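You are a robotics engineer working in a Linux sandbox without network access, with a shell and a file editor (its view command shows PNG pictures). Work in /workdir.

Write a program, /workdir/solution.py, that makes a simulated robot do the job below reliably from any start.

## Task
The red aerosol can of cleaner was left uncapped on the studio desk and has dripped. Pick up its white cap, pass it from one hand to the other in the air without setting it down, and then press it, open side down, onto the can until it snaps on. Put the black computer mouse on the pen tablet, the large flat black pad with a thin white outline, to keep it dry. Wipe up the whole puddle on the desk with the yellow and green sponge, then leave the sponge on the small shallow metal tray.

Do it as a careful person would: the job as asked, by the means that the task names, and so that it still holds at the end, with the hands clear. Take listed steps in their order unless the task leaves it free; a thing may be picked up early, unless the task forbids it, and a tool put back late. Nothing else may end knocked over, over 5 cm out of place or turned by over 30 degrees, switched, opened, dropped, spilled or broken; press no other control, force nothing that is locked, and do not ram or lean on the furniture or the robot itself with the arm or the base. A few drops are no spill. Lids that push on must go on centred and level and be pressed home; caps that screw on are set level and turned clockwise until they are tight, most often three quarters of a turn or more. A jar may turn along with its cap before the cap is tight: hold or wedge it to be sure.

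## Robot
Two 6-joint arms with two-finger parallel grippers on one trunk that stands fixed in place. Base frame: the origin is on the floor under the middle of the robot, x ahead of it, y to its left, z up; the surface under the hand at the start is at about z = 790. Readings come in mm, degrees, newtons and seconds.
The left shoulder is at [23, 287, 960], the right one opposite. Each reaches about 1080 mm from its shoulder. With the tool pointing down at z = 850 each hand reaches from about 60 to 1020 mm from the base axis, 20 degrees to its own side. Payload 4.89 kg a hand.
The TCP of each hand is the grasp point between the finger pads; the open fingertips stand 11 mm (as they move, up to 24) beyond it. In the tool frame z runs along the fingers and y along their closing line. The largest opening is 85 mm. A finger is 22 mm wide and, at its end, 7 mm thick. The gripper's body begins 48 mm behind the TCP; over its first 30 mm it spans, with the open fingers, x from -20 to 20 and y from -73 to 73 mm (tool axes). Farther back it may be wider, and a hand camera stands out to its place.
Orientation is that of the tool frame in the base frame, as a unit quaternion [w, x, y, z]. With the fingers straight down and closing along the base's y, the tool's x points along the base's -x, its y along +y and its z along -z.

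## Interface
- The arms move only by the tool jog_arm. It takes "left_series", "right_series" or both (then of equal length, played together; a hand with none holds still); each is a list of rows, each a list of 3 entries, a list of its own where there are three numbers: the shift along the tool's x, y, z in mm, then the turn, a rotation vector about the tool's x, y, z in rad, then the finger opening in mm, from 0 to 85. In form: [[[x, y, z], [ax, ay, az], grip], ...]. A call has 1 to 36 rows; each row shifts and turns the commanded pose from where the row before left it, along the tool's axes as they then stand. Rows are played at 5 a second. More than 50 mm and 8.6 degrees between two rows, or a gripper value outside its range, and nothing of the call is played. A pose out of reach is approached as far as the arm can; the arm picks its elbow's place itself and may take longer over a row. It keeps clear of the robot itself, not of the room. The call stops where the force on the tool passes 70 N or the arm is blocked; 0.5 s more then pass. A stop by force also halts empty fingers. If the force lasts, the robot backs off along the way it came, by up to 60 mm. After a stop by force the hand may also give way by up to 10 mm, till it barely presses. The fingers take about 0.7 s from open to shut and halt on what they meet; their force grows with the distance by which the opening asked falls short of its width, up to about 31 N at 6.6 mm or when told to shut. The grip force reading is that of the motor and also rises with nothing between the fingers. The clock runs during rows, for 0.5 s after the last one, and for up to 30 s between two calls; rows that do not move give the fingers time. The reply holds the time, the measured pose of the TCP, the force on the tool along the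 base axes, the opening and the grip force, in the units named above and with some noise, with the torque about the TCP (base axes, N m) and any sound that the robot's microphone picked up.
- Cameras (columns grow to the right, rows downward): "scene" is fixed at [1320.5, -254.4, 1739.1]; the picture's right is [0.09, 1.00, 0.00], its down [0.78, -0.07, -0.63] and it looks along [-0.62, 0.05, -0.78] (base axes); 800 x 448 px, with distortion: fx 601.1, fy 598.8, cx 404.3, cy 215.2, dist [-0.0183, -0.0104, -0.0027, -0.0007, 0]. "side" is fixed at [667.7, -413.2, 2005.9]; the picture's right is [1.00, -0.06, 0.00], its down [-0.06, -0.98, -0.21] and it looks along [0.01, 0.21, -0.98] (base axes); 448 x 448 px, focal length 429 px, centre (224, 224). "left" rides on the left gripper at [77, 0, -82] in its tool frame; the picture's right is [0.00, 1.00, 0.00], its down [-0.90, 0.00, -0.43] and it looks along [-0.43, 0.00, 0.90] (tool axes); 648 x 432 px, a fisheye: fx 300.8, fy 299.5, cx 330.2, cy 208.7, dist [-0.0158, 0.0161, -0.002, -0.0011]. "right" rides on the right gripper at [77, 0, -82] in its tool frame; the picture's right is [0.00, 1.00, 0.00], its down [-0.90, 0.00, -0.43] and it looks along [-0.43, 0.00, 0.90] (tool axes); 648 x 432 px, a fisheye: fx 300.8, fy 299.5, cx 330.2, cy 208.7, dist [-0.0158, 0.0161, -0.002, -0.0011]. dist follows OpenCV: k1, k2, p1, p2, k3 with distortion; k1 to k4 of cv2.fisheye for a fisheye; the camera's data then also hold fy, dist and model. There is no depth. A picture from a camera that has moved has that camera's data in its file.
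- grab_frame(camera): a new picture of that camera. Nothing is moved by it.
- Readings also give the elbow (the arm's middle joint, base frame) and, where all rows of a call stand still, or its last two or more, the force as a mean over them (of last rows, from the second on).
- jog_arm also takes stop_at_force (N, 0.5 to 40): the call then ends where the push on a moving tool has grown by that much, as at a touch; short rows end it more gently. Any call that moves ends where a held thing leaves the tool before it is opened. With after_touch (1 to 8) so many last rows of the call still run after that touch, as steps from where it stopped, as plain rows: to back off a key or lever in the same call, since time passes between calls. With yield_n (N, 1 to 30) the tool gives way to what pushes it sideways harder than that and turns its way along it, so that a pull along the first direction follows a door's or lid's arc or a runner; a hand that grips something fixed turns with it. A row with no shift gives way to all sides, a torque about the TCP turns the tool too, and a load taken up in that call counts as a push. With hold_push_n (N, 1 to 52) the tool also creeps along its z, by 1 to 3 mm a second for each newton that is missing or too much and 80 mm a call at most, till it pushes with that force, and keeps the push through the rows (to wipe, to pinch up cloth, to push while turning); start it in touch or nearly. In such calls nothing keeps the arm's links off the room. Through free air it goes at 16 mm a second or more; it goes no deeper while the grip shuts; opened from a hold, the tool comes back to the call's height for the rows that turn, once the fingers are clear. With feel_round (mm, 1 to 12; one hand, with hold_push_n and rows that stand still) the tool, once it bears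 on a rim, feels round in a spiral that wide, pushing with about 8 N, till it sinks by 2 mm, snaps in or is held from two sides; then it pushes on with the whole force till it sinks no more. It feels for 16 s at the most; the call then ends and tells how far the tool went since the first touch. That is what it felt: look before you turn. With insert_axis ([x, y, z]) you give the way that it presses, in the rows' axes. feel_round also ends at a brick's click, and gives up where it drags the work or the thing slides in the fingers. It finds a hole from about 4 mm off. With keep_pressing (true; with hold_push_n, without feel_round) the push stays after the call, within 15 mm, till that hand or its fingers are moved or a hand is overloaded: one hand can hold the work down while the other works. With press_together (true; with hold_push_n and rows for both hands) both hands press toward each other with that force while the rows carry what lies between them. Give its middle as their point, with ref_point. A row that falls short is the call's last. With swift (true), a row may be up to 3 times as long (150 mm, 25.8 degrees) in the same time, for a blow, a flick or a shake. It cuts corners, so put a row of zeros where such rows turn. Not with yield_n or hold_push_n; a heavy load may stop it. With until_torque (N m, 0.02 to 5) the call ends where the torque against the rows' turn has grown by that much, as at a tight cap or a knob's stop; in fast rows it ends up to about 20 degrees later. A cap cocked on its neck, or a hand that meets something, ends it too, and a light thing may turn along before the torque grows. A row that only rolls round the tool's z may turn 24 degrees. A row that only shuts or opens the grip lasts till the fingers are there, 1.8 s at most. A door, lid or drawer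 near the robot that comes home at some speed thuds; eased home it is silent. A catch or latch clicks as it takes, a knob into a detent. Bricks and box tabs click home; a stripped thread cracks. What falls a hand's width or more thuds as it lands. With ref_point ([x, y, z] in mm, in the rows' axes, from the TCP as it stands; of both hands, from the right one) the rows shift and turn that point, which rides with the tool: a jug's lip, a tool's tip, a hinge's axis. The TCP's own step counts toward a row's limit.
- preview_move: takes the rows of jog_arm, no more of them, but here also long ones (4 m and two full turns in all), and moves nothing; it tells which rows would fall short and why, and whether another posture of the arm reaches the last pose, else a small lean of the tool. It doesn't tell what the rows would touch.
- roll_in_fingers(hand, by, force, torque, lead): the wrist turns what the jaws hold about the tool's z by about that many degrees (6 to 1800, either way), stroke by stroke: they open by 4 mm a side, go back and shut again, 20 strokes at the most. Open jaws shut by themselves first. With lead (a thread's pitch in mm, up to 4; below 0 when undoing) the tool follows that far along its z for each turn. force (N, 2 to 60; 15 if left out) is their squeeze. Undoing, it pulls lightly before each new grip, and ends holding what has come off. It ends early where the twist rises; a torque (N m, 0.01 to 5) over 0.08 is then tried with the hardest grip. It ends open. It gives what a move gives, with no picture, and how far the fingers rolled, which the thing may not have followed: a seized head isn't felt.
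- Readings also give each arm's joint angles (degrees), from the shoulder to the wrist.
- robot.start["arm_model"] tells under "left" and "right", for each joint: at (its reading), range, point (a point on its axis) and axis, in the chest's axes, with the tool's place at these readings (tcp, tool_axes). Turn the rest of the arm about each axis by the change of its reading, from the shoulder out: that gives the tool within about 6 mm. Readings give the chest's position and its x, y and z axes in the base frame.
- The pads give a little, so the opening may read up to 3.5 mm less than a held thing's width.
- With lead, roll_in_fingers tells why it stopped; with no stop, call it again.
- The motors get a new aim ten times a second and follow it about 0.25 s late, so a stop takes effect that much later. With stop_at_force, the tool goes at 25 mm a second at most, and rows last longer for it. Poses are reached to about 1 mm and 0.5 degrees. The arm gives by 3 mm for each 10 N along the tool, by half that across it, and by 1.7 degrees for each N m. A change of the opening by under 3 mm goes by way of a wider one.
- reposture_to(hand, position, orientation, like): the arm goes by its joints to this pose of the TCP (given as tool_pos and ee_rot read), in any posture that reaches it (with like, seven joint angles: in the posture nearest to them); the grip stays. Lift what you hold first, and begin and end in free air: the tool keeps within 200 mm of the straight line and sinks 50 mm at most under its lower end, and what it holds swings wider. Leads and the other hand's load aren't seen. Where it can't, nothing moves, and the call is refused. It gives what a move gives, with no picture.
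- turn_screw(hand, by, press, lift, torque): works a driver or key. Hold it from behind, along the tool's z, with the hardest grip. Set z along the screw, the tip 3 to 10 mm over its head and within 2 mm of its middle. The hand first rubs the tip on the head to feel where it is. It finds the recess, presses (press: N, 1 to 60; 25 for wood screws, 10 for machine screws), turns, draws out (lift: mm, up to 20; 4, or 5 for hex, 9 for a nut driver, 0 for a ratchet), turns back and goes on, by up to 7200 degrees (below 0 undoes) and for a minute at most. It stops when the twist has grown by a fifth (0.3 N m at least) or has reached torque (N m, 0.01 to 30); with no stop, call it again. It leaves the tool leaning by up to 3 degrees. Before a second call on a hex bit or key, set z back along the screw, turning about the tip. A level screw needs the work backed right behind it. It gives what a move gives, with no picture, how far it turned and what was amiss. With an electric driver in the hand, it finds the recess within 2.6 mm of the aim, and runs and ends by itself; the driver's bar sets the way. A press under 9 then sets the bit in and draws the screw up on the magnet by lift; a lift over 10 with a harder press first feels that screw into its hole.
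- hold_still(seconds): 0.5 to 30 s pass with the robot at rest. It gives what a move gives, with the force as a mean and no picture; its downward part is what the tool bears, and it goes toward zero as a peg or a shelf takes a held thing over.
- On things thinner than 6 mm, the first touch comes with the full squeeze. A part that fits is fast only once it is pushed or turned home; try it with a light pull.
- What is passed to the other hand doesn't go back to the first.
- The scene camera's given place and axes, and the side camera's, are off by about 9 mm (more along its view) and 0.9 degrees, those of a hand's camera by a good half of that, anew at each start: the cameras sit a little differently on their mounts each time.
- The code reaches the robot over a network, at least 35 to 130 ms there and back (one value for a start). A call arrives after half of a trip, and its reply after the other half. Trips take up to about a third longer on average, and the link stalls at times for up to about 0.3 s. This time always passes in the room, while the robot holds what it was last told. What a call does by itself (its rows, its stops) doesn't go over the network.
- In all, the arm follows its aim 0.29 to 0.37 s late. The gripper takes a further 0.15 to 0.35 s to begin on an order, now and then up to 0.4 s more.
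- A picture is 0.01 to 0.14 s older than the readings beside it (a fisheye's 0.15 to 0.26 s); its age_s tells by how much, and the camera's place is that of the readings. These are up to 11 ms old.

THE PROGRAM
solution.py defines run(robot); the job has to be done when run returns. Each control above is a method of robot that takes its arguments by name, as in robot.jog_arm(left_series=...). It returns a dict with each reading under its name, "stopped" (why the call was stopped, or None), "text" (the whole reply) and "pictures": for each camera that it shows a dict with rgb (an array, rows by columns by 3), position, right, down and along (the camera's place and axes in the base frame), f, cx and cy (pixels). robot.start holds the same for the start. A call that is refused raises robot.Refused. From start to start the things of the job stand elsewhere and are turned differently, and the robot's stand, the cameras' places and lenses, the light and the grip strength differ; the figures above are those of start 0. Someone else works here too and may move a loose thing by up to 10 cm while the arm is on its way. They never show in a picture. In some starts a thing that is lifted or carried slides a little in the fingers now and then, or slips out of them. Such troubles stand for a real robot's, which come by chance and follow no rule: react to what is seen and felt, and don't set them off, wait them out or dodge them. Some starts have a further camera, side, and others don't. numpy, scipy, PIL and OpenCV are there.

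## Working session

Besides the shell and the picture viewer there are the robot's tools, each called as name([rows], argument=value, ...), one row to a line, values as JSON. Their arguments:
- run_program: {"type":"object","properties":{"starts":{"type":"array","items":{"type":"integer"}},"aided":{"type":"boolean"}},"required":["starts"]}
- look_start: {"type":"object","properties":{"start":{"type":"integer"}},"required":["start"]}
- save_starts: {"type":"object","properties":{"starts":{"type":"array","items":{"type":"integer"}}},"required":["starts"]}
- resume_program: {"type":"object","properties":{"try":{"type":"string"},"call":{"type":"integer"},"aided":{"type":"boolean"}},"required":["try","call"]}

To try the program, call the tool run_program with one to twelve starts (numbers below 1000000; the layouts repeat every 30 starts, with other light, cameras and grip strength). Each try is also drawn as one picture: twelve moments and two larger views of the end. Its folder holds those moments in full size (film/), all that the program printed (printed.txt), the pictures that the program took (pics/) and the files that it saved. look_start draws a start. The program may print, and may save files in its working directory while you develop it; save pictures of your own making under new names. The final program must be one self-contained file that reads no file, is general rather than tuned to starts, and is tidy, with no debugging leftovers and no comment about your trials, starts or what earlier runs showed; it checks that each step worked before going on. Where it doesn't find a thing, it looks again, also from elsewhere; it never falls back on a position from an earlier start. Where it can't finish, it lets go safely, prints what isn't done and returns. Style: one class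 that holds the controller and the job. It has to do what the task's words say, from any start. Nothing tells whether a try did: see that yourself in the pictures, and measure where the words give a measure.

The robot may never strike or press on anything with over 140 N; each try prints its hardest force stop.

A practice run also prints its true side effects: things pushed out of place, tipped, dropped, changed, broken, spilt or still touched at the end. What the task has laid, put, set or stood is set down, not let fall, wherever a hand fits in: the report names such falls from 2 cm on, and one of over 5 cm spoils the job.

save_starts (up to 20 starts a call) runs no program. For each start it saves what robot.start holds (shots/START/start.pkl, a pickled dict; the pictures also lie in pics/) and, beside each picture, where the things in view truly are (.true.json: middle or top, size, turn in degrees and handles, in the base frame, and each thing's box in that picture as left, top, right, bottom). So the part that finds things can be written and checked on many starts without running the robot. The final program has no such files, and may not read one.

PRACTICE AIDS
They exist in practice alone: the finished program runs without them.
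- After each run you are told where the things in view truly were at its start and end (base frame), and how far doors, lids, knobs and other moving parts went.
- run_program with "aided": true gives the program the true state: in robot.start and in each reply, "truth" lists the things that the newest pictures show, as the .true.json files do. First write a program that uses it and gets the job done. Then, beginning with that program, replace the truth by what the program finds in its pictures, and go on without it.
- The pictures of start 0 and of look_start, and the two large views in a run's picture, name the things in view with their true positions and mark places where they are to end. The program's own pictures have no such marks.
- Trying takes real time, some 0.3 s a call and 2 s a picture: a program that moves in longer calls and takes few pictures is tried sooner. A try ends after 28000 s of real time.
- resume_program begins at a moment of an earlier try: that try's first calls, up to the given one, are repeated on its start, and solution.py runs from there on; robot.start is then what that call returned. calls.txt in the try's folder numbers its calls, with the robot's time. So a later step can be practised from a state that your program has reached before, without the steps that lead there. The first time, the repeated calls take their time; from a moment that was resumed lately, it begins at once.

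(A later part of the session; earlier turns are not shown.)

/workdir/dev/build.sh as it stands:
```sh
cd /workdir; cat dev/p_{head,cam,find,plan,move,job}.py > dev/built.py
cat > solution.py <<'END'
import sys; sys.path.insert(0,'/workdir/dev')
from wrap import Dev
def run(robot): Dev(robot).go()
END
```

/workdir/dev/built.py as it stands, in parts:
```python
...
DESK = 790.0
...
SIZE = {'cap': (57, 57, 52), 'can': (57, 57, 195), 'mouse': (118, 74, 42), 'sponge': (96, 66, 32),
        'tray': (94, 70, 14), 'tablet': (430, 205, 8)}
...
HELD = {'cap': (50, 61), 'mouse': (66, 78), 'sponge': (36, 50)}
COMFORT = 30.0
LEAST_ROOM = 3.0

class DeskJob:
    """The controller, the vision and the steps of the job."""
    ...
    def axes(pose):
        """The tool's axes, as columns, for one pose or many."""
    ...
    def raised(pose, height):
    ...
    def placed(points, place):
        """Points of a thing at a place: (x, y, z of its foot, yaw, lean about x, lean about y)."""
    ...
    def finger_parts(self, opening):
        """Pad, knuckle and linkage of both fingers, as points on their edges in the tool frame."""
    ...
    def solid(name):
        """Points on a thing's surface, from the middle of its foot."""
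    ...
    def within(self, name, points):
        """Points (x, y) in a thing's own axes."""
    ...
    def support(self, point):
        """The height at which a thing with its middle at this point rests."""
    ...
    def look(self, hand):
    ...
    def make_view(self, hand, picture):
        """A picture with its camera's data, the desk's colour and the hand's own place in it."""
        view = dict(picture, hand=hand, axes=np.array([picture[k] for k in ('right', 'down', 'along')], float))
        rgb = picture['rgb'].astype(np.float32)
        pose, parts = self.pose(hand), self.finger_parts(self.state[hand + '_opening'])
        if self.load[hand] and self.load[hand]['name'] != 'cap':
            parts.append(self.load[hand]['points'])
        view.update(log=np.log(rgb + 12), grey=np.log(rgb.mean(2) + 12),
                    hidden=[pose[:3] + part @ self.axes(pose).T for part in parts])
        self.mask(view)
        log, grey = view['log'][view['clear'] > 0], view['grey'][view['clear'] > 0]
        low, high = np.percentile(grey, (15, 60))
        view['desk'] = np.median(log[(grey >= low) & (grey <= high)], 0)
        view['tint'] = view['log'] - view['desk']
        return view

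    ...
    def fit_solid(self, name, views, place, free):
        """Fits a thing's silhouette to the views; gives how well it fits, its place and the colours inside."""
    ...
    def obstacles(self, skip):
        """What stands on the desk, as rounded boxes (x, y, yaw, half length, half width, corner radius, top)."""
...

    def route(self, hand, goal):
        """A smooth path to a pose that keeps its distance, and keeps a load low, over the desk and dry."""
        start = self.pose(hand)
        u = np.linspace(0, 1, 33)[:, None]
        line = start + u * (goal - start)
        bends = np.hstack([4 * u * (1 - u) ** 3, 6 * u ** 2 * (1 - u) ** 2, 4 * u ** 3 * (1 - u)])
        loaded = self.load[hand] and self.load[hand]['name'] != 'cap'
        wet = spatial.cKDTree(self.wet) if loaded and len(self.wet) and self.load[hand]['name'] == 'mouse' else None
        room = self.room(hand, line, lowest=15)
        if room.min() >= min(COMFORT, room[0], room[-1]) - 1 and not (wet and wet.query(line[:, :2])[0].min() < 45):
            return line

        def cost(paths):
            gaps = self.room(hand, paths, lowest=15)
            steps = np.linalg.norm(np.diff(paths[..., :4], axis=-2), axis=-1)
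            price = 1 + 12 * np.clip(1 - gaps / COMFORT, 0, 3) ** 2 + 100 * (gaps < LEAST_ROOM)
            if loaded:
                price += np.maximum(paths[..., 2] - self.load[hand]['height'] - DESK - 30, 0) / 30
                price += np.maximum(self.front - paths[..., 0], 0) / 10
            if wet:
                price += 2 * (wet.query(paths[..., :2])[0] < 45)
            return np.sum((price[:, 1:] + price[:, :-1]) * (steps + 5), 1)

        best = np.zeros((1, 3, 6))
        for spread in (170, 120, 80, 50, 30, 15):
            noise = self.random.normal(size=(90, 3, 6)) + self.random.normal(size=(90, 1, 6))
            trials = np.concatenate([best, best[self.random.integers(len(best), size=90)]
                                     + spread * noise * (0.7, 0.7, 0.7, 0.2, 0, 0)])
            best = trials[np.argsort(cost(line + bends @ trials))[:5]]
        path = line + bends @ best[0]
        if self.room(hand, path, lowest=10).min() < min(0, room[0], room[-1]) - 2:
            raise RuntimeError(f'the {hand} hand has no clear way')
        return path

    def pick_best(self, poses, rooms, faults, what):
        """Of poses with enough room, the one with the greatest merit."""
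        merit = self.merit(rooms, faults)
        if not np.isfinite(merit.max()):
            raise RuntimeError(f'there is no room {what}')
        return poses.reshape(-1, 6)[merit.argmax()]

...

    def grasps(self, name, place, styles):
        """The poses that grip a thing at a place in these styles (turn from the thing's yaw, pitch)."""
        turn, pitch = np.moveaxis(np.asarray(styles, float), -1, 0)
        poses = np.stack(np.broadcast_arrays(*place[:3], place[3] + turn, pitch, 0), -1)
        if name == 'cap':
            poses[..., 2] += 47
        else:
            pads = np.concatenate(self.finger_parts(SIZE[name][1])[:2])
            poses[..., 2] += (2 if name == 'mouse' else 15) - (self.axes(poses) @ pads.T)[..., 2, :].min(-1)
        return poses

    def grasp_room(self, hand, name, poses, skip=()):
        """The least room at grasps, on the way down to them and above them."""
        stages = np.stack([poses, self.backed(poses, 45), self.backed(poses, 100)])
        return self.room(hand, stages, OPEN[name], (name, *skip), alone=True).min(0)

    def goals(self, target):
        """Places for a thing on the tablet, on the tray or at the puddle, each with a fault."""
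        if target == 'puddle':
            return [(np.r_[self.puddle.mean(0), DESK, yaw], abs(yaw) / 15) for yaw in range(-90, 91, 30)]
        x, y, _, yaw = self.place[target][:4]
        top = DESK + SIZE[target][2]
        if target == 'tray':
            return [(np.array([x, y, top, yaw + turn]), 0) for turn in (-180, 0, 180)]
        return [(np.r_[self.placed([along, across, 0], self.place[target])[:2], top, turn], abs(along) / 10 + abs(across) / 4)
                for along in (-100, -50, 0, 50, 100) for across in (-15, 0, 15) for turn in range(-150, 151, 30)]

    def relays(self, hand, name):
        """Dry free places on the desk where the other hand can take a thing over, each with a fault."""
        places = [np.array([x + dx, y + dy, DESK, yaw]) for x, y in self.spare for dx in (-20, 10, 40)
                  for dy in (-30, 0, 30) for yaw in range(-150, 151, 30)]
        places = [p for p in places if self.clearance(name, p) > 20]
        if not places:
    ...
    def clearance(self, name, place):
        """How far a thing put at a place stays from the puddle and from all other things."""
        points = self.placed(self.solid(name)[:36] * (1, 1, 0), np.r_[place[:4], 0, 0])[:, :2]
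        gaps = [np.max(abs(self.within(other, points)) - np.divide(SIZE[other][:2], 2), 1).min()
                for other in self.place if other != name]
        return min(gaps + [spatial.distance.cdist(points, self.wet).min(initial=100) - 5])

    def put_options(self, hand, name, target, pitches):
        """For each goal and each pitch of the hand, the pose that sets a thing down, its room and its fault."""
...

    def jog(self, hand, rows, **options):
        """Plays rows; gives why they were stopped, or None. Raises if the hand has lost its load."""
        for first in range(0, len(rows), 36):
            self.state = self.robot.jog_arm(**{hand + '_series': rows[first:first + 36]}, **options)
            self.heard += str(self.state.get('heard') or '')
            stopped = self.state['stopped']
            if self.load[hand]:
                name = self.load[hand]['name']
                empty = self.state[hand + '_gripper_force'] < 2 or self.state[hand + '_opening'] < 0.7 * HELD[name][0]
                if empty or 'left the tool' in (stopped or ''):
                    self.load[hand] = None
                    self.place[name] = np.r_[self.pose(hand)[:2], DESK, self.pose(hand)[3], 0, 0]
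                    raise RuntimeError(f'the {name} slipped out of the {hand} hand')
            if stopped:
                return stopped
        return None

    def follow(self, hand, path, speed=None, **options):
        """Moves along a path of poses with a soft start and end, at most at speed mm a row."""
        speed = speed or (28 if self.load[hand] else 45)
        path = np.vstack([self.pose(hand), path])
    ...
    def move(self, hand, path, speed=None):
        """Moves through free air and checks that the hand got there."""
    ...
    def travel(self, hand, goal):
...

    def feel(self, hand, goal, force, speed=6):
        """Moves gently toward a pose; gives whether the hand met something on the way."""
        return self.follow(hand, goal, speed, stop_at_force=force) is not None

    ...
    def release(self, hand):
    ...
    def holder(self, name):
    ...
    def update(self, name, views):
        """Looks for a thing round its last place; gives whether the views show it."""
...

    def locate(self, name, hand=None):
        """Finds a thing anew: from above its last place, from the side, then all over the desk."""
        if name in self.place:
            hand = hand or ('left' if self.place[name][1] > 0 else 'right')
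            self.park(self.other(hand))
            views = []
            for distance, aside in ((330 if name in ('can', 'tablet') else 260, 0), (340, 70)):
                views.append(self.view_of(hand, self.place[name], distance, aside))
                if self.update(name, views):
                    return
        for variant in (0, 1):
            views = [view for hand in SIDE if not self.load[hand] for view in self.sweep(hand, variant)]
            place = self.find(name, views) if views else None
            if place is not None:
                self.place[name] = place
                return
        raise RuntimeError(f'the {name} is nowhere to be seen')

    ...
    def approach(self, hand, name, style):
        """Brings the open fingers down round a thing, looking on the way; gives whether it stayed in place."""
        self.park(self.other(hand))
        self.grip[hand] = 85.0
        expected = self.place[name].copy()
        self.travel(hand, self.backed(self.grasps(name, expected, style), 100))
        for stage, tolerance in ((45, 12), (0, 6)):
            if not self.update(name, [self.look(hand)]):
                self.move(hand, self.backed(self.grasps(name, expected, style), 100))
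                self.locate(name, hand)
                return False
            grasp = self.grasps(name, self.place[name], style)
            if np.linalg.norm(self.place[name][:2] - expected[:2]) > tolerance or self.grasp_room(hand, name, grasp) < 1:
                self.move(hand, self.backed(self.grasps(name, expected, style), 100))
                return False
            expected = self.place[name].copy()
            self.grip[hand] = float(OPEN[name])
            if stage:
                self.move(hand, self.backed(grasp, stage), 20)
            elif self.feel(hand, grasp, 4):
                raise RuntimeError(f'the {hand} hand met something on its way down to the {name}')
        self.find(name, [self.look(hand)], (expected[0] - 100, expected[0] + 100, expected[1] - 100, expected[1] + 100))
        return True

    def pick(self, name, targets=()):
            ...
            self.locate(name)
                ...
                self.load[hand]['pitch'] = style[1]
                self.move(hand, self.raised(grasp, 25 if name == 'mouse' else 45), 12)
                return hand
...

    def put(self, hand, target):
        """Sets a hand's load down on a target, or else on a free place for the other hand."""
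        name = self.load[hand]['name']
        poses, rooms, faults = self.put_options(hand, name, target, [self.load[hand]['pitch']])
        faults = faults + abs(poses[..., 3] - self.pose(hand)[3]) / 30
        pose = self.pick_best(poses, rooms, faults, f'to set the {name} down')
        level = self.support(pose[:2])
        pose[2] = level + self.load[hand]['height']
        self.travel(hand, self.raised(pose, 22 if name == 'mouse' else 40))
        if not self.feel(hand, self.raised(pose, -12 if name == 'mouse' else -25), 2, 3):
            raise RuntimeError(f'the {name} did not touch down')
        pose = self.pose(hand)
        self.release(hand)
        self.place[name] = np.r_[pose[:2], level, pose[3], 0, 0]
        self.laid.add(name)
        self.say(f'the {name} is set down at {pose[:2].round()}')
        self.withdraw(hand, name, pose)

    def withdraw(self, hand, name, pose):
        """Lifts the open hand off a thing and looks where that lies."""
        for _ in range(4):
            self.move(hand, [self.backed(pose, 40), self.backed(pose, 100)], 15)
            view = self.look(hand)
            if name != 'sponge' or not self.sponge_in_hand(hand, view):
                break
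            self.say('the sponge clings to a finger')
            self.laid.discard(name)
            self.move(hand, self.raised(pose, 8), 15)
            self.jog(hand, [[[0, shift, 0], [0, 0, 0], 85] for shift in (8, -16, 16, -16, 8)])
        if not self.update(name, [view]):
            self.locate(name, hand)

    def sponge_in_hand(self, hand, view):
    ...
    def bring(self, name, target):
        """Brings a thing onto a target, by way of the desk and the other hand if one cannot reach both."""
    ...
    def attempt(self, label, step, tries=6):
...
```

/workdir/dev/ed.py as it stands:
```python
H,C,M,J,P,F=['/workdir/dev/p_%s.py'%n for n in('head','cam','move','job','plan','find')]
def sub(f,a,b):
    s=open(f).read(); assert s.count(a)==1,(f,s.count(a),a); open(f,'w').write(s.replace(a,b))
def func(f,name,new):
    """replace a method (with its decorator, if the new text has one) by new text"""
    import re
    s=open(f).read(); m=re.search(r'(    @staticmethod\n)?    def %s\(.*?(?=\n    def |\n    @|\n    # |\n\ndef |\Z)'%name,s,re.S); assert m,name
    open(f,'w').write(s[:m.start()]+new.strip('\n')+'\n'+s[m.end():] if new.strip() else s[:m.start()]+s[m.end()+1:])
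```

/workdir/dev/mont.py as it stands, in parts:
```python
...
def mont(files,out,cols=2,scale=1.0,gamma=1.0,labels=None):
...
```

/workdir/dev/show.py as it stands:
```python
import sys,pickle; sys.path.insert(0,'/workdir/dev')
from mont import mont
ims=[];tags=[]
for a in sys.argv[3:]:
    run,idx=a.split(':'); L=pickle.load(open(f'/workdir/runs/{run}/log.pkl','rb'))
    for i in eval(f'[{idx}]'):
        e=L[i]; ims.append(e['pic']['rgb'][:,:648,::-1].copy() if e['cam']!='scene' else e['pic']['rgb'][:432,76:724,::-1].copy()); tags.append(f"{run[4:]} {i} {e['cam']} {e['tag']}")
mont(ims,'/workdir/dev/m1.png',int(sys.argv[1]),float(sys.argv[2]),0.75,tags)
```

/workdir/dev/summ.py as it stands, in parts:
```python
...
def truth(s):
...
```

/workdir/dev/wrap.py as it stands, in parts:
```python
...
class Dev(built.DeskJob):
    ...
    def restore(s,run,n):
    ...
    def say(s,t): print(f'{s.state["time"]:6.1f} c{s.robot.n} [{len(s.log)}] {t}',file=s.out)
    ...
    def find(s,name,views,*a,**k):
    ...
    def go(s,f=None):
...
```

```bash
cd /workdir; cat > dev/e1.py <<'END'
import sys; sys.path.insert(0,'/workdir/dev')
from ed import *
func(P,'route','''
    def route(self, hand, goal):
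        """A smooth path to a pose that keeps its distance, and keeps a load low and over the desk."""
        start = self.pose(hand)
        line = np.linspace(start, goal, 33)
        room = self.room(hand, line, lowest=15)
        if room.min() >= min(COMFORT, room[0], room[-1]) - 1:
            return line

        def price(paths):
            extra = 0
            if self.holder('sponge') == hand:
                extra = np.maximum(paths[..., 2] - self.load[hand]['height'] - DESK - 30, 0) / 30
                extra += np.maximum(self.front - paths[..., 0], 0) / 10
            return self.room(hand, paths, lowest=15), extra

        path = self.bend(line, price)
        if self.room(hand, path, lowest=10).min() < min(0, room[0], room[-1]) - 2:
            raise RuntimeError(f'the {hand} hand has no clear way')
        return path

    def bend(self, line, price):
        """Bends a line of poses so that it gets cheap; price gives each pose's room and its extra cost."""
        u = np.linspace(0, 1, len(line))[:, None]
        bends = np.hstack([4 * u * (1 - u) ** 3, 6 * u ** 2 * (1 - u) ** 2, 4 * u ** 3 * (1 - u)])
        best = np.zeros((1, 3, 6))
        for spread in (170, 120, 80, 50, 30, 15):
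            noise = self.random.normal(size=(90, 3, 6)) + self.random.normal(size=(90, 1, 6))
            trials = np.concatenate([best, best[self.random.integers(len(best), size=90)]
                                     + spread * noise * (0.7, 0.7, 0.7, 0.2, 0, 0)])
            paths = line + bends @ trials
            gaps, extra = price(paths)
            rates = 1 + 12 * np.clip(1 - gaps / COMFORT, 0, 3) ** 2 + 100 * (gaps < LEAST_ROOM) + extra
            steps = np.linalg.norm(np.diff(paths[..., :4], axis=-2), axis=-1)
            best = trials[np.argsort(np.sum((rates[:, 1:] + rates[:, :-1]) * (steps + 5), 1))[:5]]
        return line + bends @ best[0]

    def hover(self, hand, poses):
        """The poses at the height where the load just clears the desk, the puddle and the low things."""
        poses, load = np.array(poses, float), self.load[hand]
        points = np.concatenate([load['points'][36:72:2], *self.finger_parts(self.state[hand + '_opening'])[:2]])
        points = poses[..., None, :3] + points @ np.swapaxes(self.axes(poses), -1, -2)
        rise = np.zeros(poses.shape[:-1])
        for name in set(LOW) & set(self.place):
            gap = np.max(abs(self.within(name, points)) - np.divide(SIZE[name][:2], 2), -1).min(-1)
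            rise = np.maximum(rise, (self.place[name][2] - DESK + SIZE[name][2] + 3) * np.clip((32 - gap) / 20, 0, 1))
        if len(self.wet):
            rise = np.maximum(rise, 6 * np.clip((90 - spatial.cKDTree(self.wet).query(poses[..., :2])[0]) / 25, 0, 1))
        poses[..., 2] = DESK + load['height'] + HOVER + rise
        return poses

    def low_route(self, hand, goal):
        """A path on which a load that slips has a short way down, to the dry desk as far as can be."""
        wet = spatial.cKDTree(self.wet if len(self.wet) else np.zeros((1, 2)))

        def price(paths):
            paths[:] = self.hover(hand, paths)
            extra = (paths[..., 2] - self.load[hand]['height'] - DESK - HOVER) / 5
            extra += np.maximum(self.front - paths[..., 0], 0) / 4 + np.clip(50 - wet.query(paths[..., :2])[0], 0, 50) / 20
            return self.room(hand, paths, skip=LOW), extra

        path = self.bend(np.linspace(self.pose(hand), goal, 33), price)
        path = self.hover(hand, np.linspace(path[:-1], path[1:], 4)[1:].swapaxes(0, 1).reshape(-1, 6))
        room = self.room(hand, path, skip=LOW)
        if room.min() < min(0, room[0], room[-1]) - 2:
            raise RuntimeError(f'the {hand} hand has no clear way')
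        return path
''')
sub(H,"COMFORT = 30.0\n","LOW = ('tablet', 'tray', 'sponge')\nHOVER = 10.0\nCOMFORT = 30.0\n")
sub(M,"""                empty = self.state[hand + '_gripper_force'] < 2 or self.state[hand + '_opening'] < 0.7 * HELD[name][0]
""","""                empty = self.state[hand + '_opening'] < 10
""")
END
python3 dev/e1.py; bash dev/build.sh
cat > dev/t_low.py <<'END'
import sys,pickle,time; sys.path.insert(0,'/workdir/dev')
import numpy as np, cv2, built
np.set_printoptions(suppress=True,precision=1,linewidth=200)
from mont import mont
ims=[];tags=[]
for run in ['015_start%d'%i for i in (30,31,32,33,35,36,46,50,55,59)]:
    S=pickle.load(open(f'/workdir/runs/{run}/snaps.pkl','rb')); L=pickle.load(open(f'/workdir/runs/{run}/log.pkl','rb'))
    n=min(k for k,v in S.items() if any(l and l['name']=='mouse' for l in v['load'].values()))
    class R: start=None
    j=built.DeskJob(R); j.__dict__.update(S[n])
    h=j.holder('mouse')
    e=[e for e in L if 'mouse' in e['place'] and e['cam']==h and e['r'][h+'_tool_pos'][2]<815 and np.linalg.norm(e['r'][h+'_tool_pos'][:2]-e['place']['mouse'][:2])<10][0]
    j.state=dict(e['r']); j.state[h+'_opening']=74
    poses,rooms,faults=j.put_options(h,'mouse','tablet',[j.load[h]['pitch']])
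    pose=j.pick_best(poses,rooms,faults+abs(poses[...,3]-j.pose(h)[3])/30,'x')
    t=time.time(); path=j.low_route(h,pose); t=time.time()-t
    im=np.full((500,1100,3),255,np.uint8)
    px=lambda p:np.int32(np.stack([450-p[...,1],930-p[...,0]],-1))
    for x,y,yaw,l,w,c,top in j.obstacles(()):
        q=(np.array([l+1j*w,l-1j*w,-l-1j*w,-l+1j*w])*np.exp(1j*np.radians(yaw)))+x+1j*y
        cv2.polylines(im,[px(np.c_[q.real,q.imag])],True,(0,0,0),2)
    for p in px(j.wet): cv2.circle(im,tuple(map(int,p)),2,(255,100,0),-1)
    cv2.line(im,(0,int(930-j.front+35)),(1100,int(930-j.front+35)),(0,0,255),1)
    for p in path[::8].tolist()+[path[-1]]:
        p=np.array(p); cv2.polylines(im,[px(p[:3]+j.load[h]['points'][36:72]@j.axes(p).T)],True,(0,160,0),1)
        cv2.putText(im,'%d'%(p[2]-790-j.load[h]['height']),tuple(map(int,px(p))),0,0.7,(0,0,200),2)
    print(run,h,n,f'{t:.1f}s',j.room(h,path,skip=built.LOW).min().round(),j.room(h,path).min().round(),path[0],path[-1])
    ims.append(im); tags.append(run)
mont(ims,'/workdir/dev/m1.png',2,0.55,0.8,tags)
END
python3 dev/t_low.py
```

```text
015_start30 right 55 7.2s 43.0 14.0 [575.5 169.1 817.7  93.8   0.    0. ] [ 798.7 -440.1  828.7   30.     0.     0. ]
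015_start31 left 61 7.9s 18.0 18.0 [772.1 233.2 815.9 -90.   -0.3  -0.2] [ 608.6 -111.9  815.9  -90.     0.     0. ]
015_start32 right 55 7.3s 29.0 14.0 [602.  257.8 818.9  84.4  10.   -0. ] [ 701.4 -390.2  829.9   60.    10.     0. ]
015_start33 right 57 7.0s 38.0 14.0 [651.8 219.2 816.9 -24.1   0.1   0. ] [ 850.4 -389.9  827.9  -30.     0.     0. ]
015_start35 right 54 7.0s 32.0 14.0 [644.7 233.5 819.5   6.7   9.4   0.1] [ 799.7 -388.9  830.5    0.    10.     0. ]
015_start36 right 55 7.3s 37.0 14.0 [682.6 262.4 819.1  -6.   20.2  -0. ] [ 750.8 -389.7  830.1    0.    20.     0. ]
015_start46 right 57 6.1s 35.0 14.0 [632.1 203.2 817.5   2.1   0.    0.1] [ 799.6 -440.8  828.5    0.     0.     0. ]
015_start50 right 58 6.6s 60.0 14.0 [740.6 187.9 817.9  19.9  10.   -0. ] [ 709.7 -612.8  828.9   30.    10.     0. ]
015_start55 right 57 6.7s 29.0 14.0 [557.1 205.5 821.2 -25.6   0.1   0. ] [ 700.4 -389.6  828.5  -30.     0.     0. ]
015_start59 right 78 6.4s 44.0 14.0 [702.3 269.6 819.5   1.3  20.   -0.2] [ 652.7 -594.7  830.5    0.    20.     0. ]
```

View /workdir/dev/m1.png

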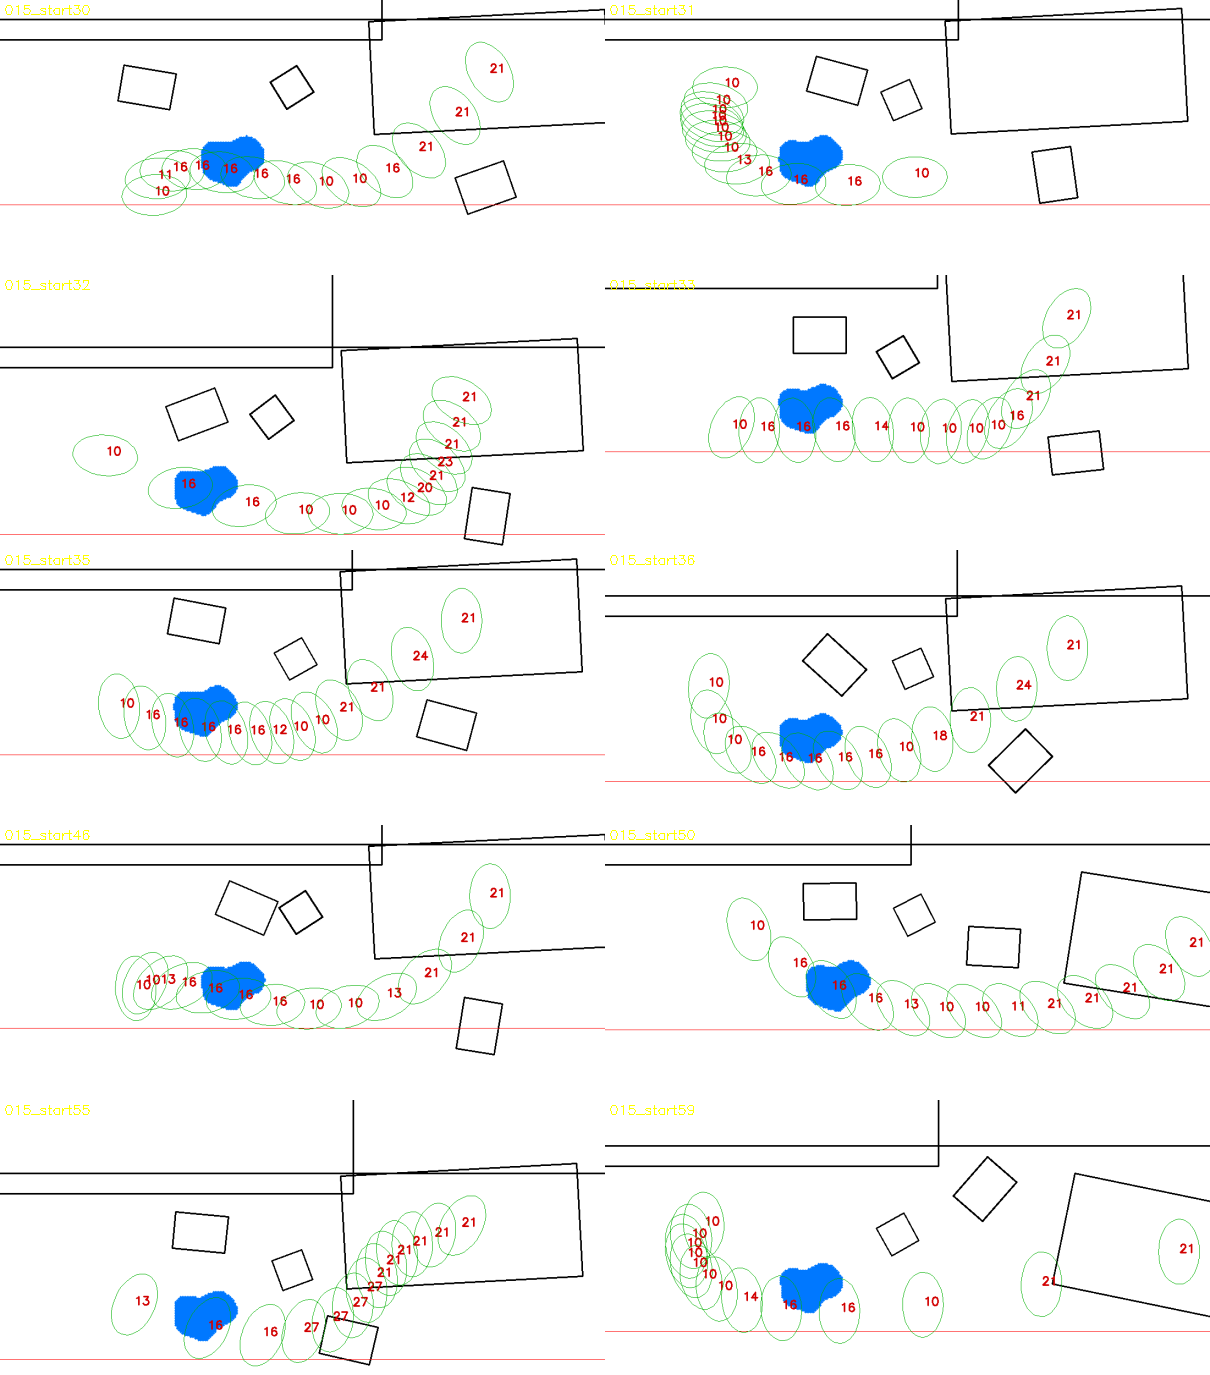

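```bash
cd /workdir; cat > dev/e1.py <<'END'
import sys; sys.path.insert(0,'/workdir/dev')
from ed import *
sub(P,"(rates[:, 1:] + rates[:, :-1]) * (steps + 5), 1)","(rates[:, 1:] + rates[:, :-1]) * (steps + 5) + steps ** 2 / 10, 1)")
sub(M,"""    def feel(self""","""    def carry(self, hand, goal):
        \"\"\"Carries a load low and slowly, stretch by stretch; gives whether it got there with the load as it was.\"\"\"
        path = self.low_route(hand, goal)
        before = self.look(hand)
        for stretch in np.array_split(path, 6):
            if self.feel(hand, stretch, 2, 10) or self.shifted(hand, before):
                return False
        return True

    def shifted(self, hand, before):
        self.look(hand)
        return False

    def feel(self""")
sub(J,"""        self.travel(hand, self.raised(pose, 22 if name == 'mouse' else 40))
""","""        if name != 'mouse':
            self.travel(hand, self.raised(pose, 40))
        elif not self.carry(hand, pose):
            self.say('the mouse has shifted in the fingers or touched something')
            pose = self.pose(hand)
            level = self.support(pose[:2])
            pose[2] = level + self.load[hand]['height']
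""")
sub(J,"self.raised(grasp, 25 if name == 'mouse' else 45)","self.raised(grasp, HOVER if name == 'mouse' else 45)")
END
python3 dev/e1.py; bash dev/build.sh
cat > solution.py <<'END'
import sys; sys.path.insert(0,'/workdir/dev')
from wrap import Dev
import numpy as np, pickle, os
class X(Dev):
    def shifted(s,hand,before):
        r=super().shifted(hand,before)
        t=s.truth['computer mouse']; p=s.pose(hand); c=np.array(t['centre'])
        s.say(f"  pose {p} rel {(c-p[:3])@s.axes(p)} tilt {t.get('tilt')} yaw {t.get('yaw')} open {s.state[hand+'_opening']} gf {s.state[hand+'_gripper_force']} F {s.state[hand+'_force']} T {s.state[hand+'_torque']}")
        return r
def run(robot):
    name,n=open('/workdir/dev/which').read().split()
    s=X(robot).restore(name,int(n))
    def f():
        h=s.holder('mouse')
        s.move(h,s.raised(s.pose(h),10),12)
        s.attempt('mouse',lambda:s.bring('mouse','tablet'))
    s.go(f)
END
echo 015_start46 57 > dev/which
```

```text
(no output)
```

resume_program(try="015_start46", call=57, aided=true)

```text
start 46: the program ran to its end; ended at 198 s after 22 calls; force stops 0; side effects: bench sponge was laid on the spill, not wiped over it; picture: runs/017_start46/film.png
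truly, at the start (base frame, mm): lid middle [630.0, -130.0, 816.0], turned -90.0 degrees; oven cleaner can middle [771.0, -99.0, 887.0], turned -95.0 degrees; computer mouse middle [633.0, 205.0, 811.0], turned -84.0 degrees; pen tablet middle [790.0, -440.0, 794.0], turned -87.0 degrees; bench sponge middle [779.0, 2.0, 806.0]; parts tray middle [565.0, -421.0, 797.0], turned -9.0 degrees; stage piano d sharp five key middle [527.0, 96.0, 736.0], turned to -0.0 degrees (shut 0.0, open 3.0); stage piano c sharp five key middle [527.0, 124.0, 736.0], turned to -0.0 degrees (shut 0.0, open 3.0); stage piano f sharp five key middle [527.0, 54.0, 736.0], turned to -0.0 degrees (shut 0.0, open 3.0); stage piano e five key middle [491.0, 84.0, 728.0], turned to -0.0 degrees (shut 0.0, open 3.0); stage piano d five key middle [492.0, 110.0, 728.0], turned to -0.0 degrees (shut 0.0, open 3.0); stage piano f five key middle [490.0, 65.0, 728.0], turned to -0.0 degrees (shut 0.0, open 3.0); stage piano g sharp five key middle [527.0, 27.0, 736.0], turned to -0.0 degrees (shut 0.0, open 3.0); stage piano c five key middle [491.0, 136.0, 728.0], turned to -0.0 degrees (shut 0.0, open 3.0); stage piano g five key middle [489.0, 40.0, 728.0], turned to -0.0 degrees (shut 0.0, open 3.0); stage piano a sharp four key middle [527.0, 166.0, 736.0], turned to -0.0 degrees (shut 0.0, open 3.0)
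truly, at the end (base frame, mm): lid middle [770.0, -97.0, 980.0], turned -95.0 degrees; oven cleaner can middle [770.0, -97.0, 887.0], turned -95.0 degrees; computer mouse middle [802.0, -438.0, 819.0], turned -90.0 degrees; pen tablet middle [790.0, -440.0, 794.0], turned -87.0 degrees; bench sponge middle [779.0, 2.0, 806.0]; parts tray middle [565.0, -421.0, 797.0], turned -9.0 degrees; clip launcher track four pan knob middle [951.0, -368.0, 839.0], turned to 135.0 degrees (shut 0.0, open 270.0); clip launcher track five pan knob middle [952.0, -400.0, 839.0], turned to 135.0 degrees (shut 0.0, open 270.0); clip launcher track three pan knob middle [949.0, -336.0, 839.0], turned to 135.0 degrees (shut 0.0, open 270.0); clip launcher track six pan knob middle [954.0, -432.0, 839.0], turned to 135.0 degrees (shut 0.0, open 270.0); clip launcher track two pan knob middle [947.0, -304.0, 839.0], turned to 135.0 degrees (shut 0.0, open 270.0); clip launcher track one pan knob middle [946.0, -272.0, 839.0], turned to 135.0 degrees (shut 0.0, open 270.0); clip launcher tap button middle [953.0, -502.0, 833.0], slid to -0.0 (shut 0.0, open 2.0); clip launcher track eight fader middle [1029.0, -388.0, 837.0], slid to 0.0 (shut 0.0, open 60.0); clip launcher track seven fader middle [1027.0, -348.0, 837.0], slid to 0.0 (shut 0.0, open 60.0); clip launcher scene button middle [956.0, -562.0, 833.0], slid to -0.0 (shut 0.0, open 2.0)
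truly, parts that move: stage piano d sharp five key turns from 0 (shut) to 3 (open) degrees: -0 at the start, -0 to -0 on the way, -0 at the end; stage piano c sharp five key turns from 0 (shut) to 3 (open) degrees: -0 at the start, -0 to -0 on the way, -0 at the end; stage piano f sharp five key turns from 0 (shut) to 3 (open) degrees: -0 at the start, -0 to -0 on the way, -0 at the end; stage piano e five key turns from 0 (shut) to 3 (open) degrees: -0 at the start, -0 to -0 on the way, -0 at the end; stage piano d five key turns from 0 (shut) to 3 (open) degrees: -0 at the start, -0 to -0 on the way, -0 at the end; stage piano f five key turns from 0 (shut) to 3 (open) degrees: -0 at the start, -0 to -0 on the way, -0 at the end; stage piano g sharp five key turns from 0 (shut) to 3 (open) degrees: -0 at the start, -0 to -0 on the way, -0 at the end; stage piano c five key turns from 0 (shut) to 3 (open) degrees: -0 at the start, -0 to -0 on the way, -0 at the end
```

```bash
cd /workdir; cat runs/017_start46/out.txt
```

```text
 154.7 c61 [2]   pose [611.4 113.1 823.5   4.8   0.1   0.1] rel [-2.8  1.7 -1.5] tilt 3 yaw -85.0 open 73.3 gf 30.2 F [0.8, -0.3, -1.1] T [-0.04, 0.0, 0.02]
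 160.2 c63 [3]   pose [599.    1.4 823.9   8.3  -0.1   0. ] rel [-2.2  1.3 -2.1] tilt 4 yaw -81.0 open 73.3 gf 30.2 F [0.2, -0.1, -1.0] T [0.0, 0.02, 0.05]
 166.0 c65 [4]   pose [ 613.5 -116.9  818.1   14.8    0.6   -0.2] rel [-2.9  1.2 -1.9] tilt 4 yaw -75.0 open 73.3 gf 29.6 F [0.4, 0.1, -1.7] T [0.06, -0.02, 0.0]
 172.3 c67 [5]   pose [ 660.9 -234.5  828.2   19.1   -0.2    0.3] rel [-2.5  0.7 -1.8] tilt 3 yaw -71.0 open 73.3 gf 30.5 F [-0.4, 1.0, -1.3] T [-0.02, -0.01, 0.02]
 178.5 c69 [6]   pose [ 734.6 -341.8  828.6   17.4    0.     0.1] rel [-2.8  1.  -1.4] tilt 4 yaw -72.0 open 73.3 gf 29.8 F [0.1, -0.1, -1.1] T [0.04, 0.0, 0.0]
 184.3 c71 [7]   pose [ 799.8 -441.   829.3   -0.1    0.1   -0.1] rel [-2.2  1.  -1.7] tilt 4 yaw -90.0 open 73.3 gf 29.4 F [0.2, 0.4, -1.2] T [0.02, 0.04, -0.02]
 186.4 c72 [7]   right [ 799.7 -440.8  819.4   -0.1    0.1    0. ] F[-0.4, -0.4, 0.0] stopped in row 7 (right hand): the force on the tool changed 
 188.1 c73 [7] the mouse is set down at [ 800. -441.]
 191.2 c75 [8]   find mouse [ 801. -438.  798.    0.    0.    0.] 0.64@801,-437 0.64@801,-438 0.29@772,-448
 197.8 c79 [10]   find mouse [ 801.6 -437.9  798.    -0.1    0.     0. ] 0.80@801,-437 0.78@801,-437 0.76@801,-437
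 197.8 c79 [10]   find tablet [ 799.3 -439.8  790.    92.9    0.     0. ] 0.75@799,-439 0.58@800,-468 0.58@797,-411
 197.8 c79 [10] done: mouse
 197.8 c79 [10] real 105 {'left': array([ -1. ,   1. , -12.5,   0.2,   0. ,  -0.4]), 'right': array([-0.4,  0.2, -0.1,  0.5,  0. , -0.6])}
```

```bash
cd /workdir; python3 dev/show.py 3 0.7 017_start46:1,2,3,4,5,7
```

```text
(no output)
```

View /workdir/dev/m1.png

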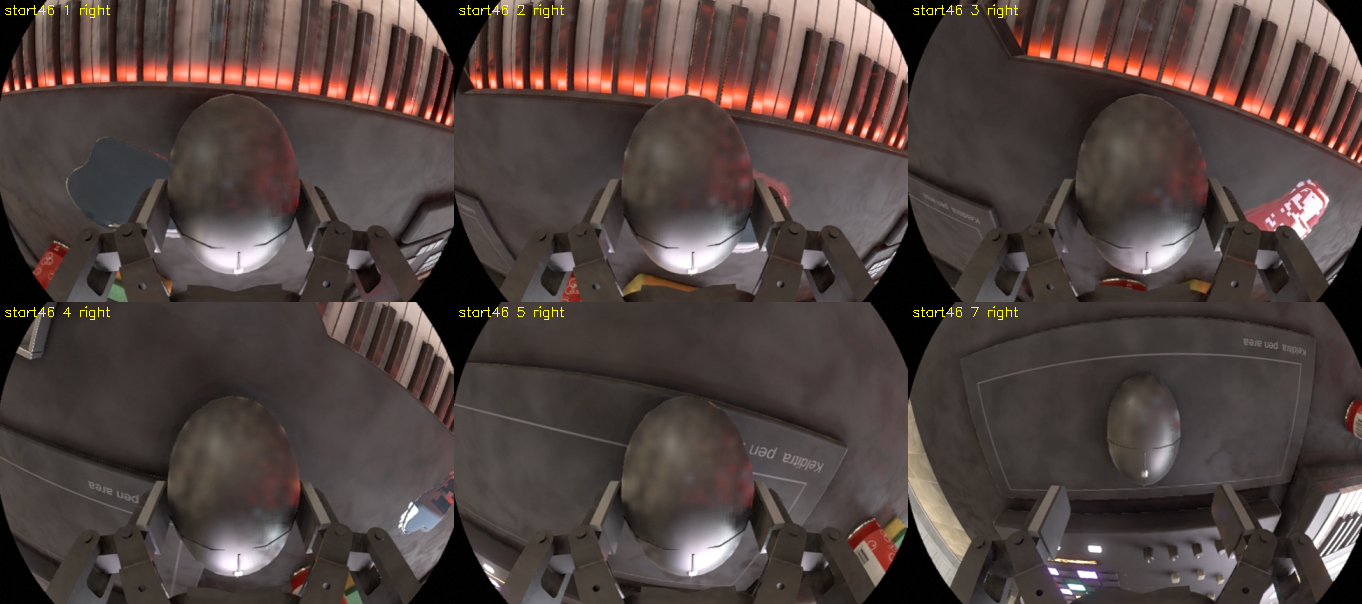

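```bash
cd /workdir; cat > dev/t_sag.py <<'END'
import sys,pickle,time,glob; sys.path.insert(0,'/workdir/dev')
import numpy as np, cv2, built
from scipy.spatial.transform import Rotation as R_
np.set_printoptions(suppress=True,precision=1,linewidth=200)
class R: start=None
for run in sorted(glob.glob('/workdir/runs/015_*'))+['/workdir/runs/017_start46']:
    L=pickle.load(open(run+'/log.pkl','rb'))
    k=0
    for i,e in enumerate(L):
        h=e['cam']; t=e['truth'].get('computer mouse')
        if not t or h not in('left','right') or t['tilt']>10: continue
        c=np.array(t['centre']); 
        if np.linalg.norm(c-e['r'][h+'_tool_pos'])>12 or (k and '015' in run): continue
        k+=1
        j=built.DeskJob(R); j.state=e['r']; j.mount=e['mount']; v=j.make_view(h,e['pic'])
        p=j.pose(h); true=np.r_[c[:2],c[2]-21,p[3],0,0]
        out=[]
        for dz,tilt in ((0,0),(8,0),(3,10),(3,-10),(5,18),(5,-18)):
            ax=j.axes(p)[:,1]*np.radians(tilt)
            guess=true+np.r_[0,0,dz,0,np.degrees(ax[:2])]
            q,seen,_=j.fit_solid('mouse',[v],guess,[2,4,5])
            S=j.solid('mouse'); d=j.placed(S,seen)[:36]-j.placed(S,guess)[:36]
            out.append(f'{q:.2f} {-d[:,2].min():5.1f}')
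        print(run[-10:],i,t['tilt'],' | '.join(out))
END
python3 dev/t_sag.py
```

```text
15_start30 20 0 0.51  11.0 | 0.50  18.7 | 0.52  22.3 | 0.51  11.5 | 0.52  31.5 | 0.50  19.3
15_start31 21 0 0.61   5.8 | 0.60  11.8 | 0.61  17.9 | 0.62  11.1 | 0.61  27.0 | 0.62  20.6
15_start32 20 0 0.58   1.8 | 0.57   8.9 | 0.59  14.4 | 0.58  10.8 | 0.64  25.8 | 0.57  20.3
15_start33 21 0 0.48   2.3 | 0.47   9.4 | 0.48  10.6 | 0.48  13.1 | 0.48  20.2 | 0.47  22.8
15_start35 19 0 0.57   7.2 | 0.56  15.1 | 0.33   3.9 | 0.55  12.5 | 0.26   8.3 | 0.54  21.2
15_start36 20 0 0.61  -0.2 | 0.15  -3.8 | 0.62  12.4 | 0.61  12.0 | 0.62  24.1 | 0.61  21.8
15_start46 21 0 0.68   6.5 | 0.68  15.1 | 0.68  19.7 | 0.67   8.5 | 0.68  29.8 | 0.67  18.5
15_start50 21 0 0.48   4.2 | 0.48  12.0 | 0.36  15.3 | 0.46   7.7 | 0.49  24.3 | 0.47  24.0
15_start55 21 0 0.59   5.3 | 0.57  13.1 | 0.58  14.8 | 0.58  13.7 | 0.59  23.7 | 0.58  22.2
15_start59 29 0 0.57   2.0 | 0.57   9.6 | 0.39   7.8 | 0.57  14.7 | 0.59  27.0 | 0.56  24.7
17_start46 0 4 0.71  11.4 | 0.70  19.2 | 0.71  23.3 | 0.70  11.4 | 0.70  32.5 | 0.70  18.9
17_start46 1 3 0.64   9.4 | 0.64  17.4 | 0.64  22.4 | 0.64   9.6 | 0.30  10.4 | 0.63  18.1
17_start46 2 4 0.55   7.6 | 0.54  16.7 | 0.55  19.0 | 0.55  13.8 | 0.29   0.5 | 0.54  22.0
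17_start46 3 4 0.68  10.2 | 0.67  17.9 | 0.67  23.1 | 0.68   7.9 | 0.31  -0.3 | 0.67  16.9
17_start46 4 3 0.66   9.4 | 0.65  17.7 | 0.65  21.9 | 0.65   8.8 | 0.65  31.4 | 0.65  18.1
17_start46 5 4 0.66  11.9 | 0.66  20.6 | 0.66  25.1 | 0.66   8.3 | 0.65  34.6 | 0.66  17.2
17_start46 6 4 0.68   7.7 | 0.67  15.1 | 0.68  19.7 | 0.67  10.1 | 0.36   3.8 | 0.66  18.5
```

```bash
cd /workdir; cat > dev/e1.py <<'END'
import sys; sys.path.insert(0,'/workdir/dev')
from ed import *
sub(C,"""        if self.load[hand] and self.load[hand]['name'] != 'cap':
""","""        if self.holder('sponge') == hand:
""")
func(M,'jog','''
    def jog(self, hand, rows, **options):
        """Plays rows; gives why they were stopped, or None. Raises if the hand has lost its load."""
        for first in range(0, len(rows), 36):
            self.state = self.robot.jog_arm(**{hand + '_series': rows[first:first + 36]}, **options)
            self.heard += str(self.state.get('heard') or '')
            stopped = self.state['stopped']
            if self.load[hand] and (self.is_empty(hand) or 'left the tool' in (stopped or '')):
                name, pose = self.load[hand]['name'], self.pose(hand)
                self.release(hand)
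                self.place[name] = np.r_[pose[:2], self.support(pose[:2]), pose[3], 0, 0]
                raise RuntimeError(f'the {name} slipped out of the {hand} hand')
            if stopped:
                return stopped
        return None

    def is_empty(self, hand):
        opening, force = self.state[hand + '_opening'], self.state[hand + '_gripper_force']
        return opening < 10 or (opening < self.grip[hand] + 1 and force < 2)
''')
func(M,'carry','''
    def carry(self, hand, goal):
        """Carries the mouse low and gently; gives the last view, or None where it touched something or sagged."""
        path = self.low_route(hand, goal)
        opening, (clearness, rim) = self.state[hand + '_opening'], self.rim_in_hand(hand, self.look(hand))
        for stretch in np.array_split(path, 1 + int(np.linalg.norm(np.diff(path, axis=0), axis=1).sum() / 130)):
            if self.feel(hand, stretch, 2, 10):
                return None
            view = self.look(hand)
            quality, now = self.rim_in_hand(hand, view)
            sagged = quality < 0.5 * clearness or (clearness > 0.3 and np.max(rim - now) > 8)
            dry = np.linalg.norm(self.wet - self.pose(hand)[:2], axis=1).min(initial=100) > 65
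            self.say(f'  carry {clearness:.2f} {quality:.2f} {np.max(rim - now):.1f} {self.state[hand + "_opening"]} {dry}')
            if dry and (sagged or abs(self.state[hand + '_opening'] - opening) > 2.5):
                return None
        return view
''')
func(M,'shifted','''
    def rim_in_hand(self, hand, view):
        """How clearly a view shows the held mouse, and the heights of its rim from the grasp point."""
        pose = self.pose(hand)
        place = np.r_[pose[:2], pose[2] - self.load[hand]['height'], pose[3], 0, 0]
        quality, seen, _ = self.fit_solid('mouse', [view], place, [2, 4, 5])
        return quality, self.placed(self.solid('mouse')[:36], seen)[:, 2] - pose[2]
''')
func(P,'grasps','''
    def grasps(self, name, place, styles):
        """The poses that grip a thing at a place in these styles (turn from the thing's yaw, pitch)."""
        turn, pitch = np.moveaxis(np.asarray(styles, float), -1, 0)
        poses = np.stack(np.broadcast_arrays(*place[:3], place[3] + turn, pitch, 0), -1)
        if name == 'cap':
            return self.raised(poses, 47)
        turned = np.swapaxes(self.axes(poses), -1, -2)
        shut, wide = (np.concatenate(self.finger_parts(opening)[:2]) @ turned for opening in (SIZE[name][1], 85))
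        tips = np.full(turn.shape, place[2] + (2 if name == 'mouse' else 15))
        for other in {'tablet', 'tray'} & set(self.place):
            over = self.outside(other, place[:3] + wide).min(-1) < 4
            tips = np.maximum(tips, over * (DESK + SIZE[other][2] + 2))
        poses[..., 2] = tips - shut[..., 2].min(-1)
        return poses
''')
func(H,'support','''
    def outside(self, name, points):
        """How far points (x, y) lie outside the rectangle round a thing."""
        return np.max(abs(self.within(name, points)) - np.divide(SIZE[name][:2], 2), -1)

    def support(self, point):
        """The height at which a thing with its middle at this point rests."""
        for name in ('tray', 'tablet'):
            if name in self.place and self.outside(name, np.asarray(point)) < 0:
                return DESK + SIZE[name][2]
        return DESK
''')
sub(P,"""            gap = np.max(abs(self.within(name, points)) - np.divide(SIZE[name][:2], 2), -1).min(-1)
            rise = np.maximum(rise, (self.place[name][2] - DESK + SIZE[name][2] + 3) * np.clip((32 - gap) / 20, 0, 1))
""","""            near = np.clip((32 - self.outside(name, points).min(-1)) / 20, 0, 1)
            rise = np.maximum(rise, near * (self.place[name][2] - DESK + SIZE[name][2] + 3))
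""")
sub(P,"""        gaps = [np.max(abs(self.within(other, points)) - np.divide(SIZE[other][:2], 2), 1).min()
                for other in self.place if other != name]
""","""        gaps = [self.outside(other, points).min() for other in self.place if other != name]
""")
func(P,'goals','''
    def goals(self, target):
        """Places for a thing on the tablet, on the tray or at the puddle, each with a fault."""
        if target == 'puddle':
            return [(np.r_[self.puddle.mean(0), DESK, yaw], abs(yaw) / 15) for yaw in range(-90, 91, 30)]
        x, y, _, yaw = self.place[target][:4]
        top = DESK + SIZE[target][2]
        if target == 'tray':
            return [(np.array([x, y, top, yaw + turn]), 0) for turn in (-180, 0, 180)]
        goals = []
        for along, across, turn in itertools.product(range(-120, 121, 60), range(-44, 45, 22), range(-150, 151, 30)):
            if abs(across) + np.hypot(59 * np.sin(np.radians(turn - yaw)), 37 * np.cos(np.radians(turn - yaw))) < 85:
                place = np.r_[self.placed([along, across, 0], self.place[target])[:2], top, turn]
                goals.append((place, abs(along) / 10 + abs(across) / 4))
        return goals
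''')
func(J,'put','''
    def put(self, hand, target):
        """Sets a hand's load down on a target, or else on a free place for the other hand."""
        name = self.load[hand]['name']
        poses, rooms, faults = self.put_options(hand, name, target, [self.load[hand]['pitch']])
        faults = faults + abs(poses[..., 3] - self.pose(hand)[3]) / 30
        pose = self.pick_best(poses, rooms, faults, f'to set the {name} down')
        pose[2] = self.support(pose[:2]) + self.load[hand]['height']
        if name == 'sponge':
            self.travel(hand, self.raised(pose, 40))
        else:
            view = self.carry(hand, pose)
            if view is None:
                self.say(f'the {name} has shifted in the fingers or touched something')
            elif self.has_moved(target, [view]):
                return
        self.set_down(hand)

    def set_down(self, hand):
        """Lowers a hand's load until it touches, and lets go."""
        name, pose = self.load[hand]['name'], self.pose(hand)
        level = self.support(pose[:2])
        pose[2] = DESK + self.load[hand]['height'] - (6 if name == 'mouse' else 14)
        if self.state[hand + '_force'][2] < 2 and not self.feel(hand, pose, 2, 3):
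            self.say(f'the {name} was not felt to touch down')
        pose = self.pose(hand)
        self.release(hand)
        self.place[name] = np.r_[pose[:2], level, pose[3], 0, 0]
        self.laid.add(name)
        self.say(f'the {name} is set down at {pose[:2].round()}')
        self.withdraw(hand, name, pose)
''')
sub(J,"""    def locate(self""","""    def has_moved(self, name, views):
        \"\"\"Whether the views show a thing well away from its last place, which is kept otherwise.\"\"\"
        before = self.place[name]
        self.update(name, views)
        if np.linalg.norm(self.place[name][:2] - before[:2]) < 20:
            self.place[name] = before
        return self.place[name] is not before

    def locate(self""")
sub(J,"""            elif self.feel(hand, grasp, 4):
                raise RuntimeError(f'the {hand} hand met something on its way down to the {name}')
        self.find(name, [self.look(hand)], (expected[0] - 100, expected[0] + 100, expected[1] - 100, expected[1] + 100))
""","""            elif self.feel(hand, grasp, 4):
                if self.pose(hand)[2] > grasp[2] + 8:
                    raise RuntimeError(f'the {hand} hand met something on its way down to the {name}')
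                self.move(hand, self.raised(self.pose(hand), 5), 5)
""")
END
python3 dev/e1.py; bash dev/build.sh; cat > dev/resume_tpl.py <<'END'
import sys; sys.path.insert(0,'/workdir/dev')
from wrap import Dev
import numpy as np, pickle, os
class X(Dev):
    def rim_in_hand(s,hand,view):
        r=super().rim_in_hand(hand,view)
        t=s.truth['computer mouse']; p=s.pose(hand); c=np.array(t['centre'])
        s.say(f"  pose {p} rel {(c-p[:3])@s.axes(p)} tilt {t.get('tilt')} gf {s.state[hand+'_gripper_force']} F {s.state[hand+'_force']}")
        return r
def run(robot):
    name,n=open('/workdir/dev/which').read().split()
    s=X(robot).restore(name,int(n))
    def f():
        h=s.holder('mouse')
        s.move(h,s.raised(s.pose(h),10),12)
        s.attempt('mouse',lambda:s.bring('mouse','tablet'))
    s.go(f)
END
cp dev/resume_tpl.py solution.py; echo 015_start35 54 > dev/which
```

```text
(no output)
```

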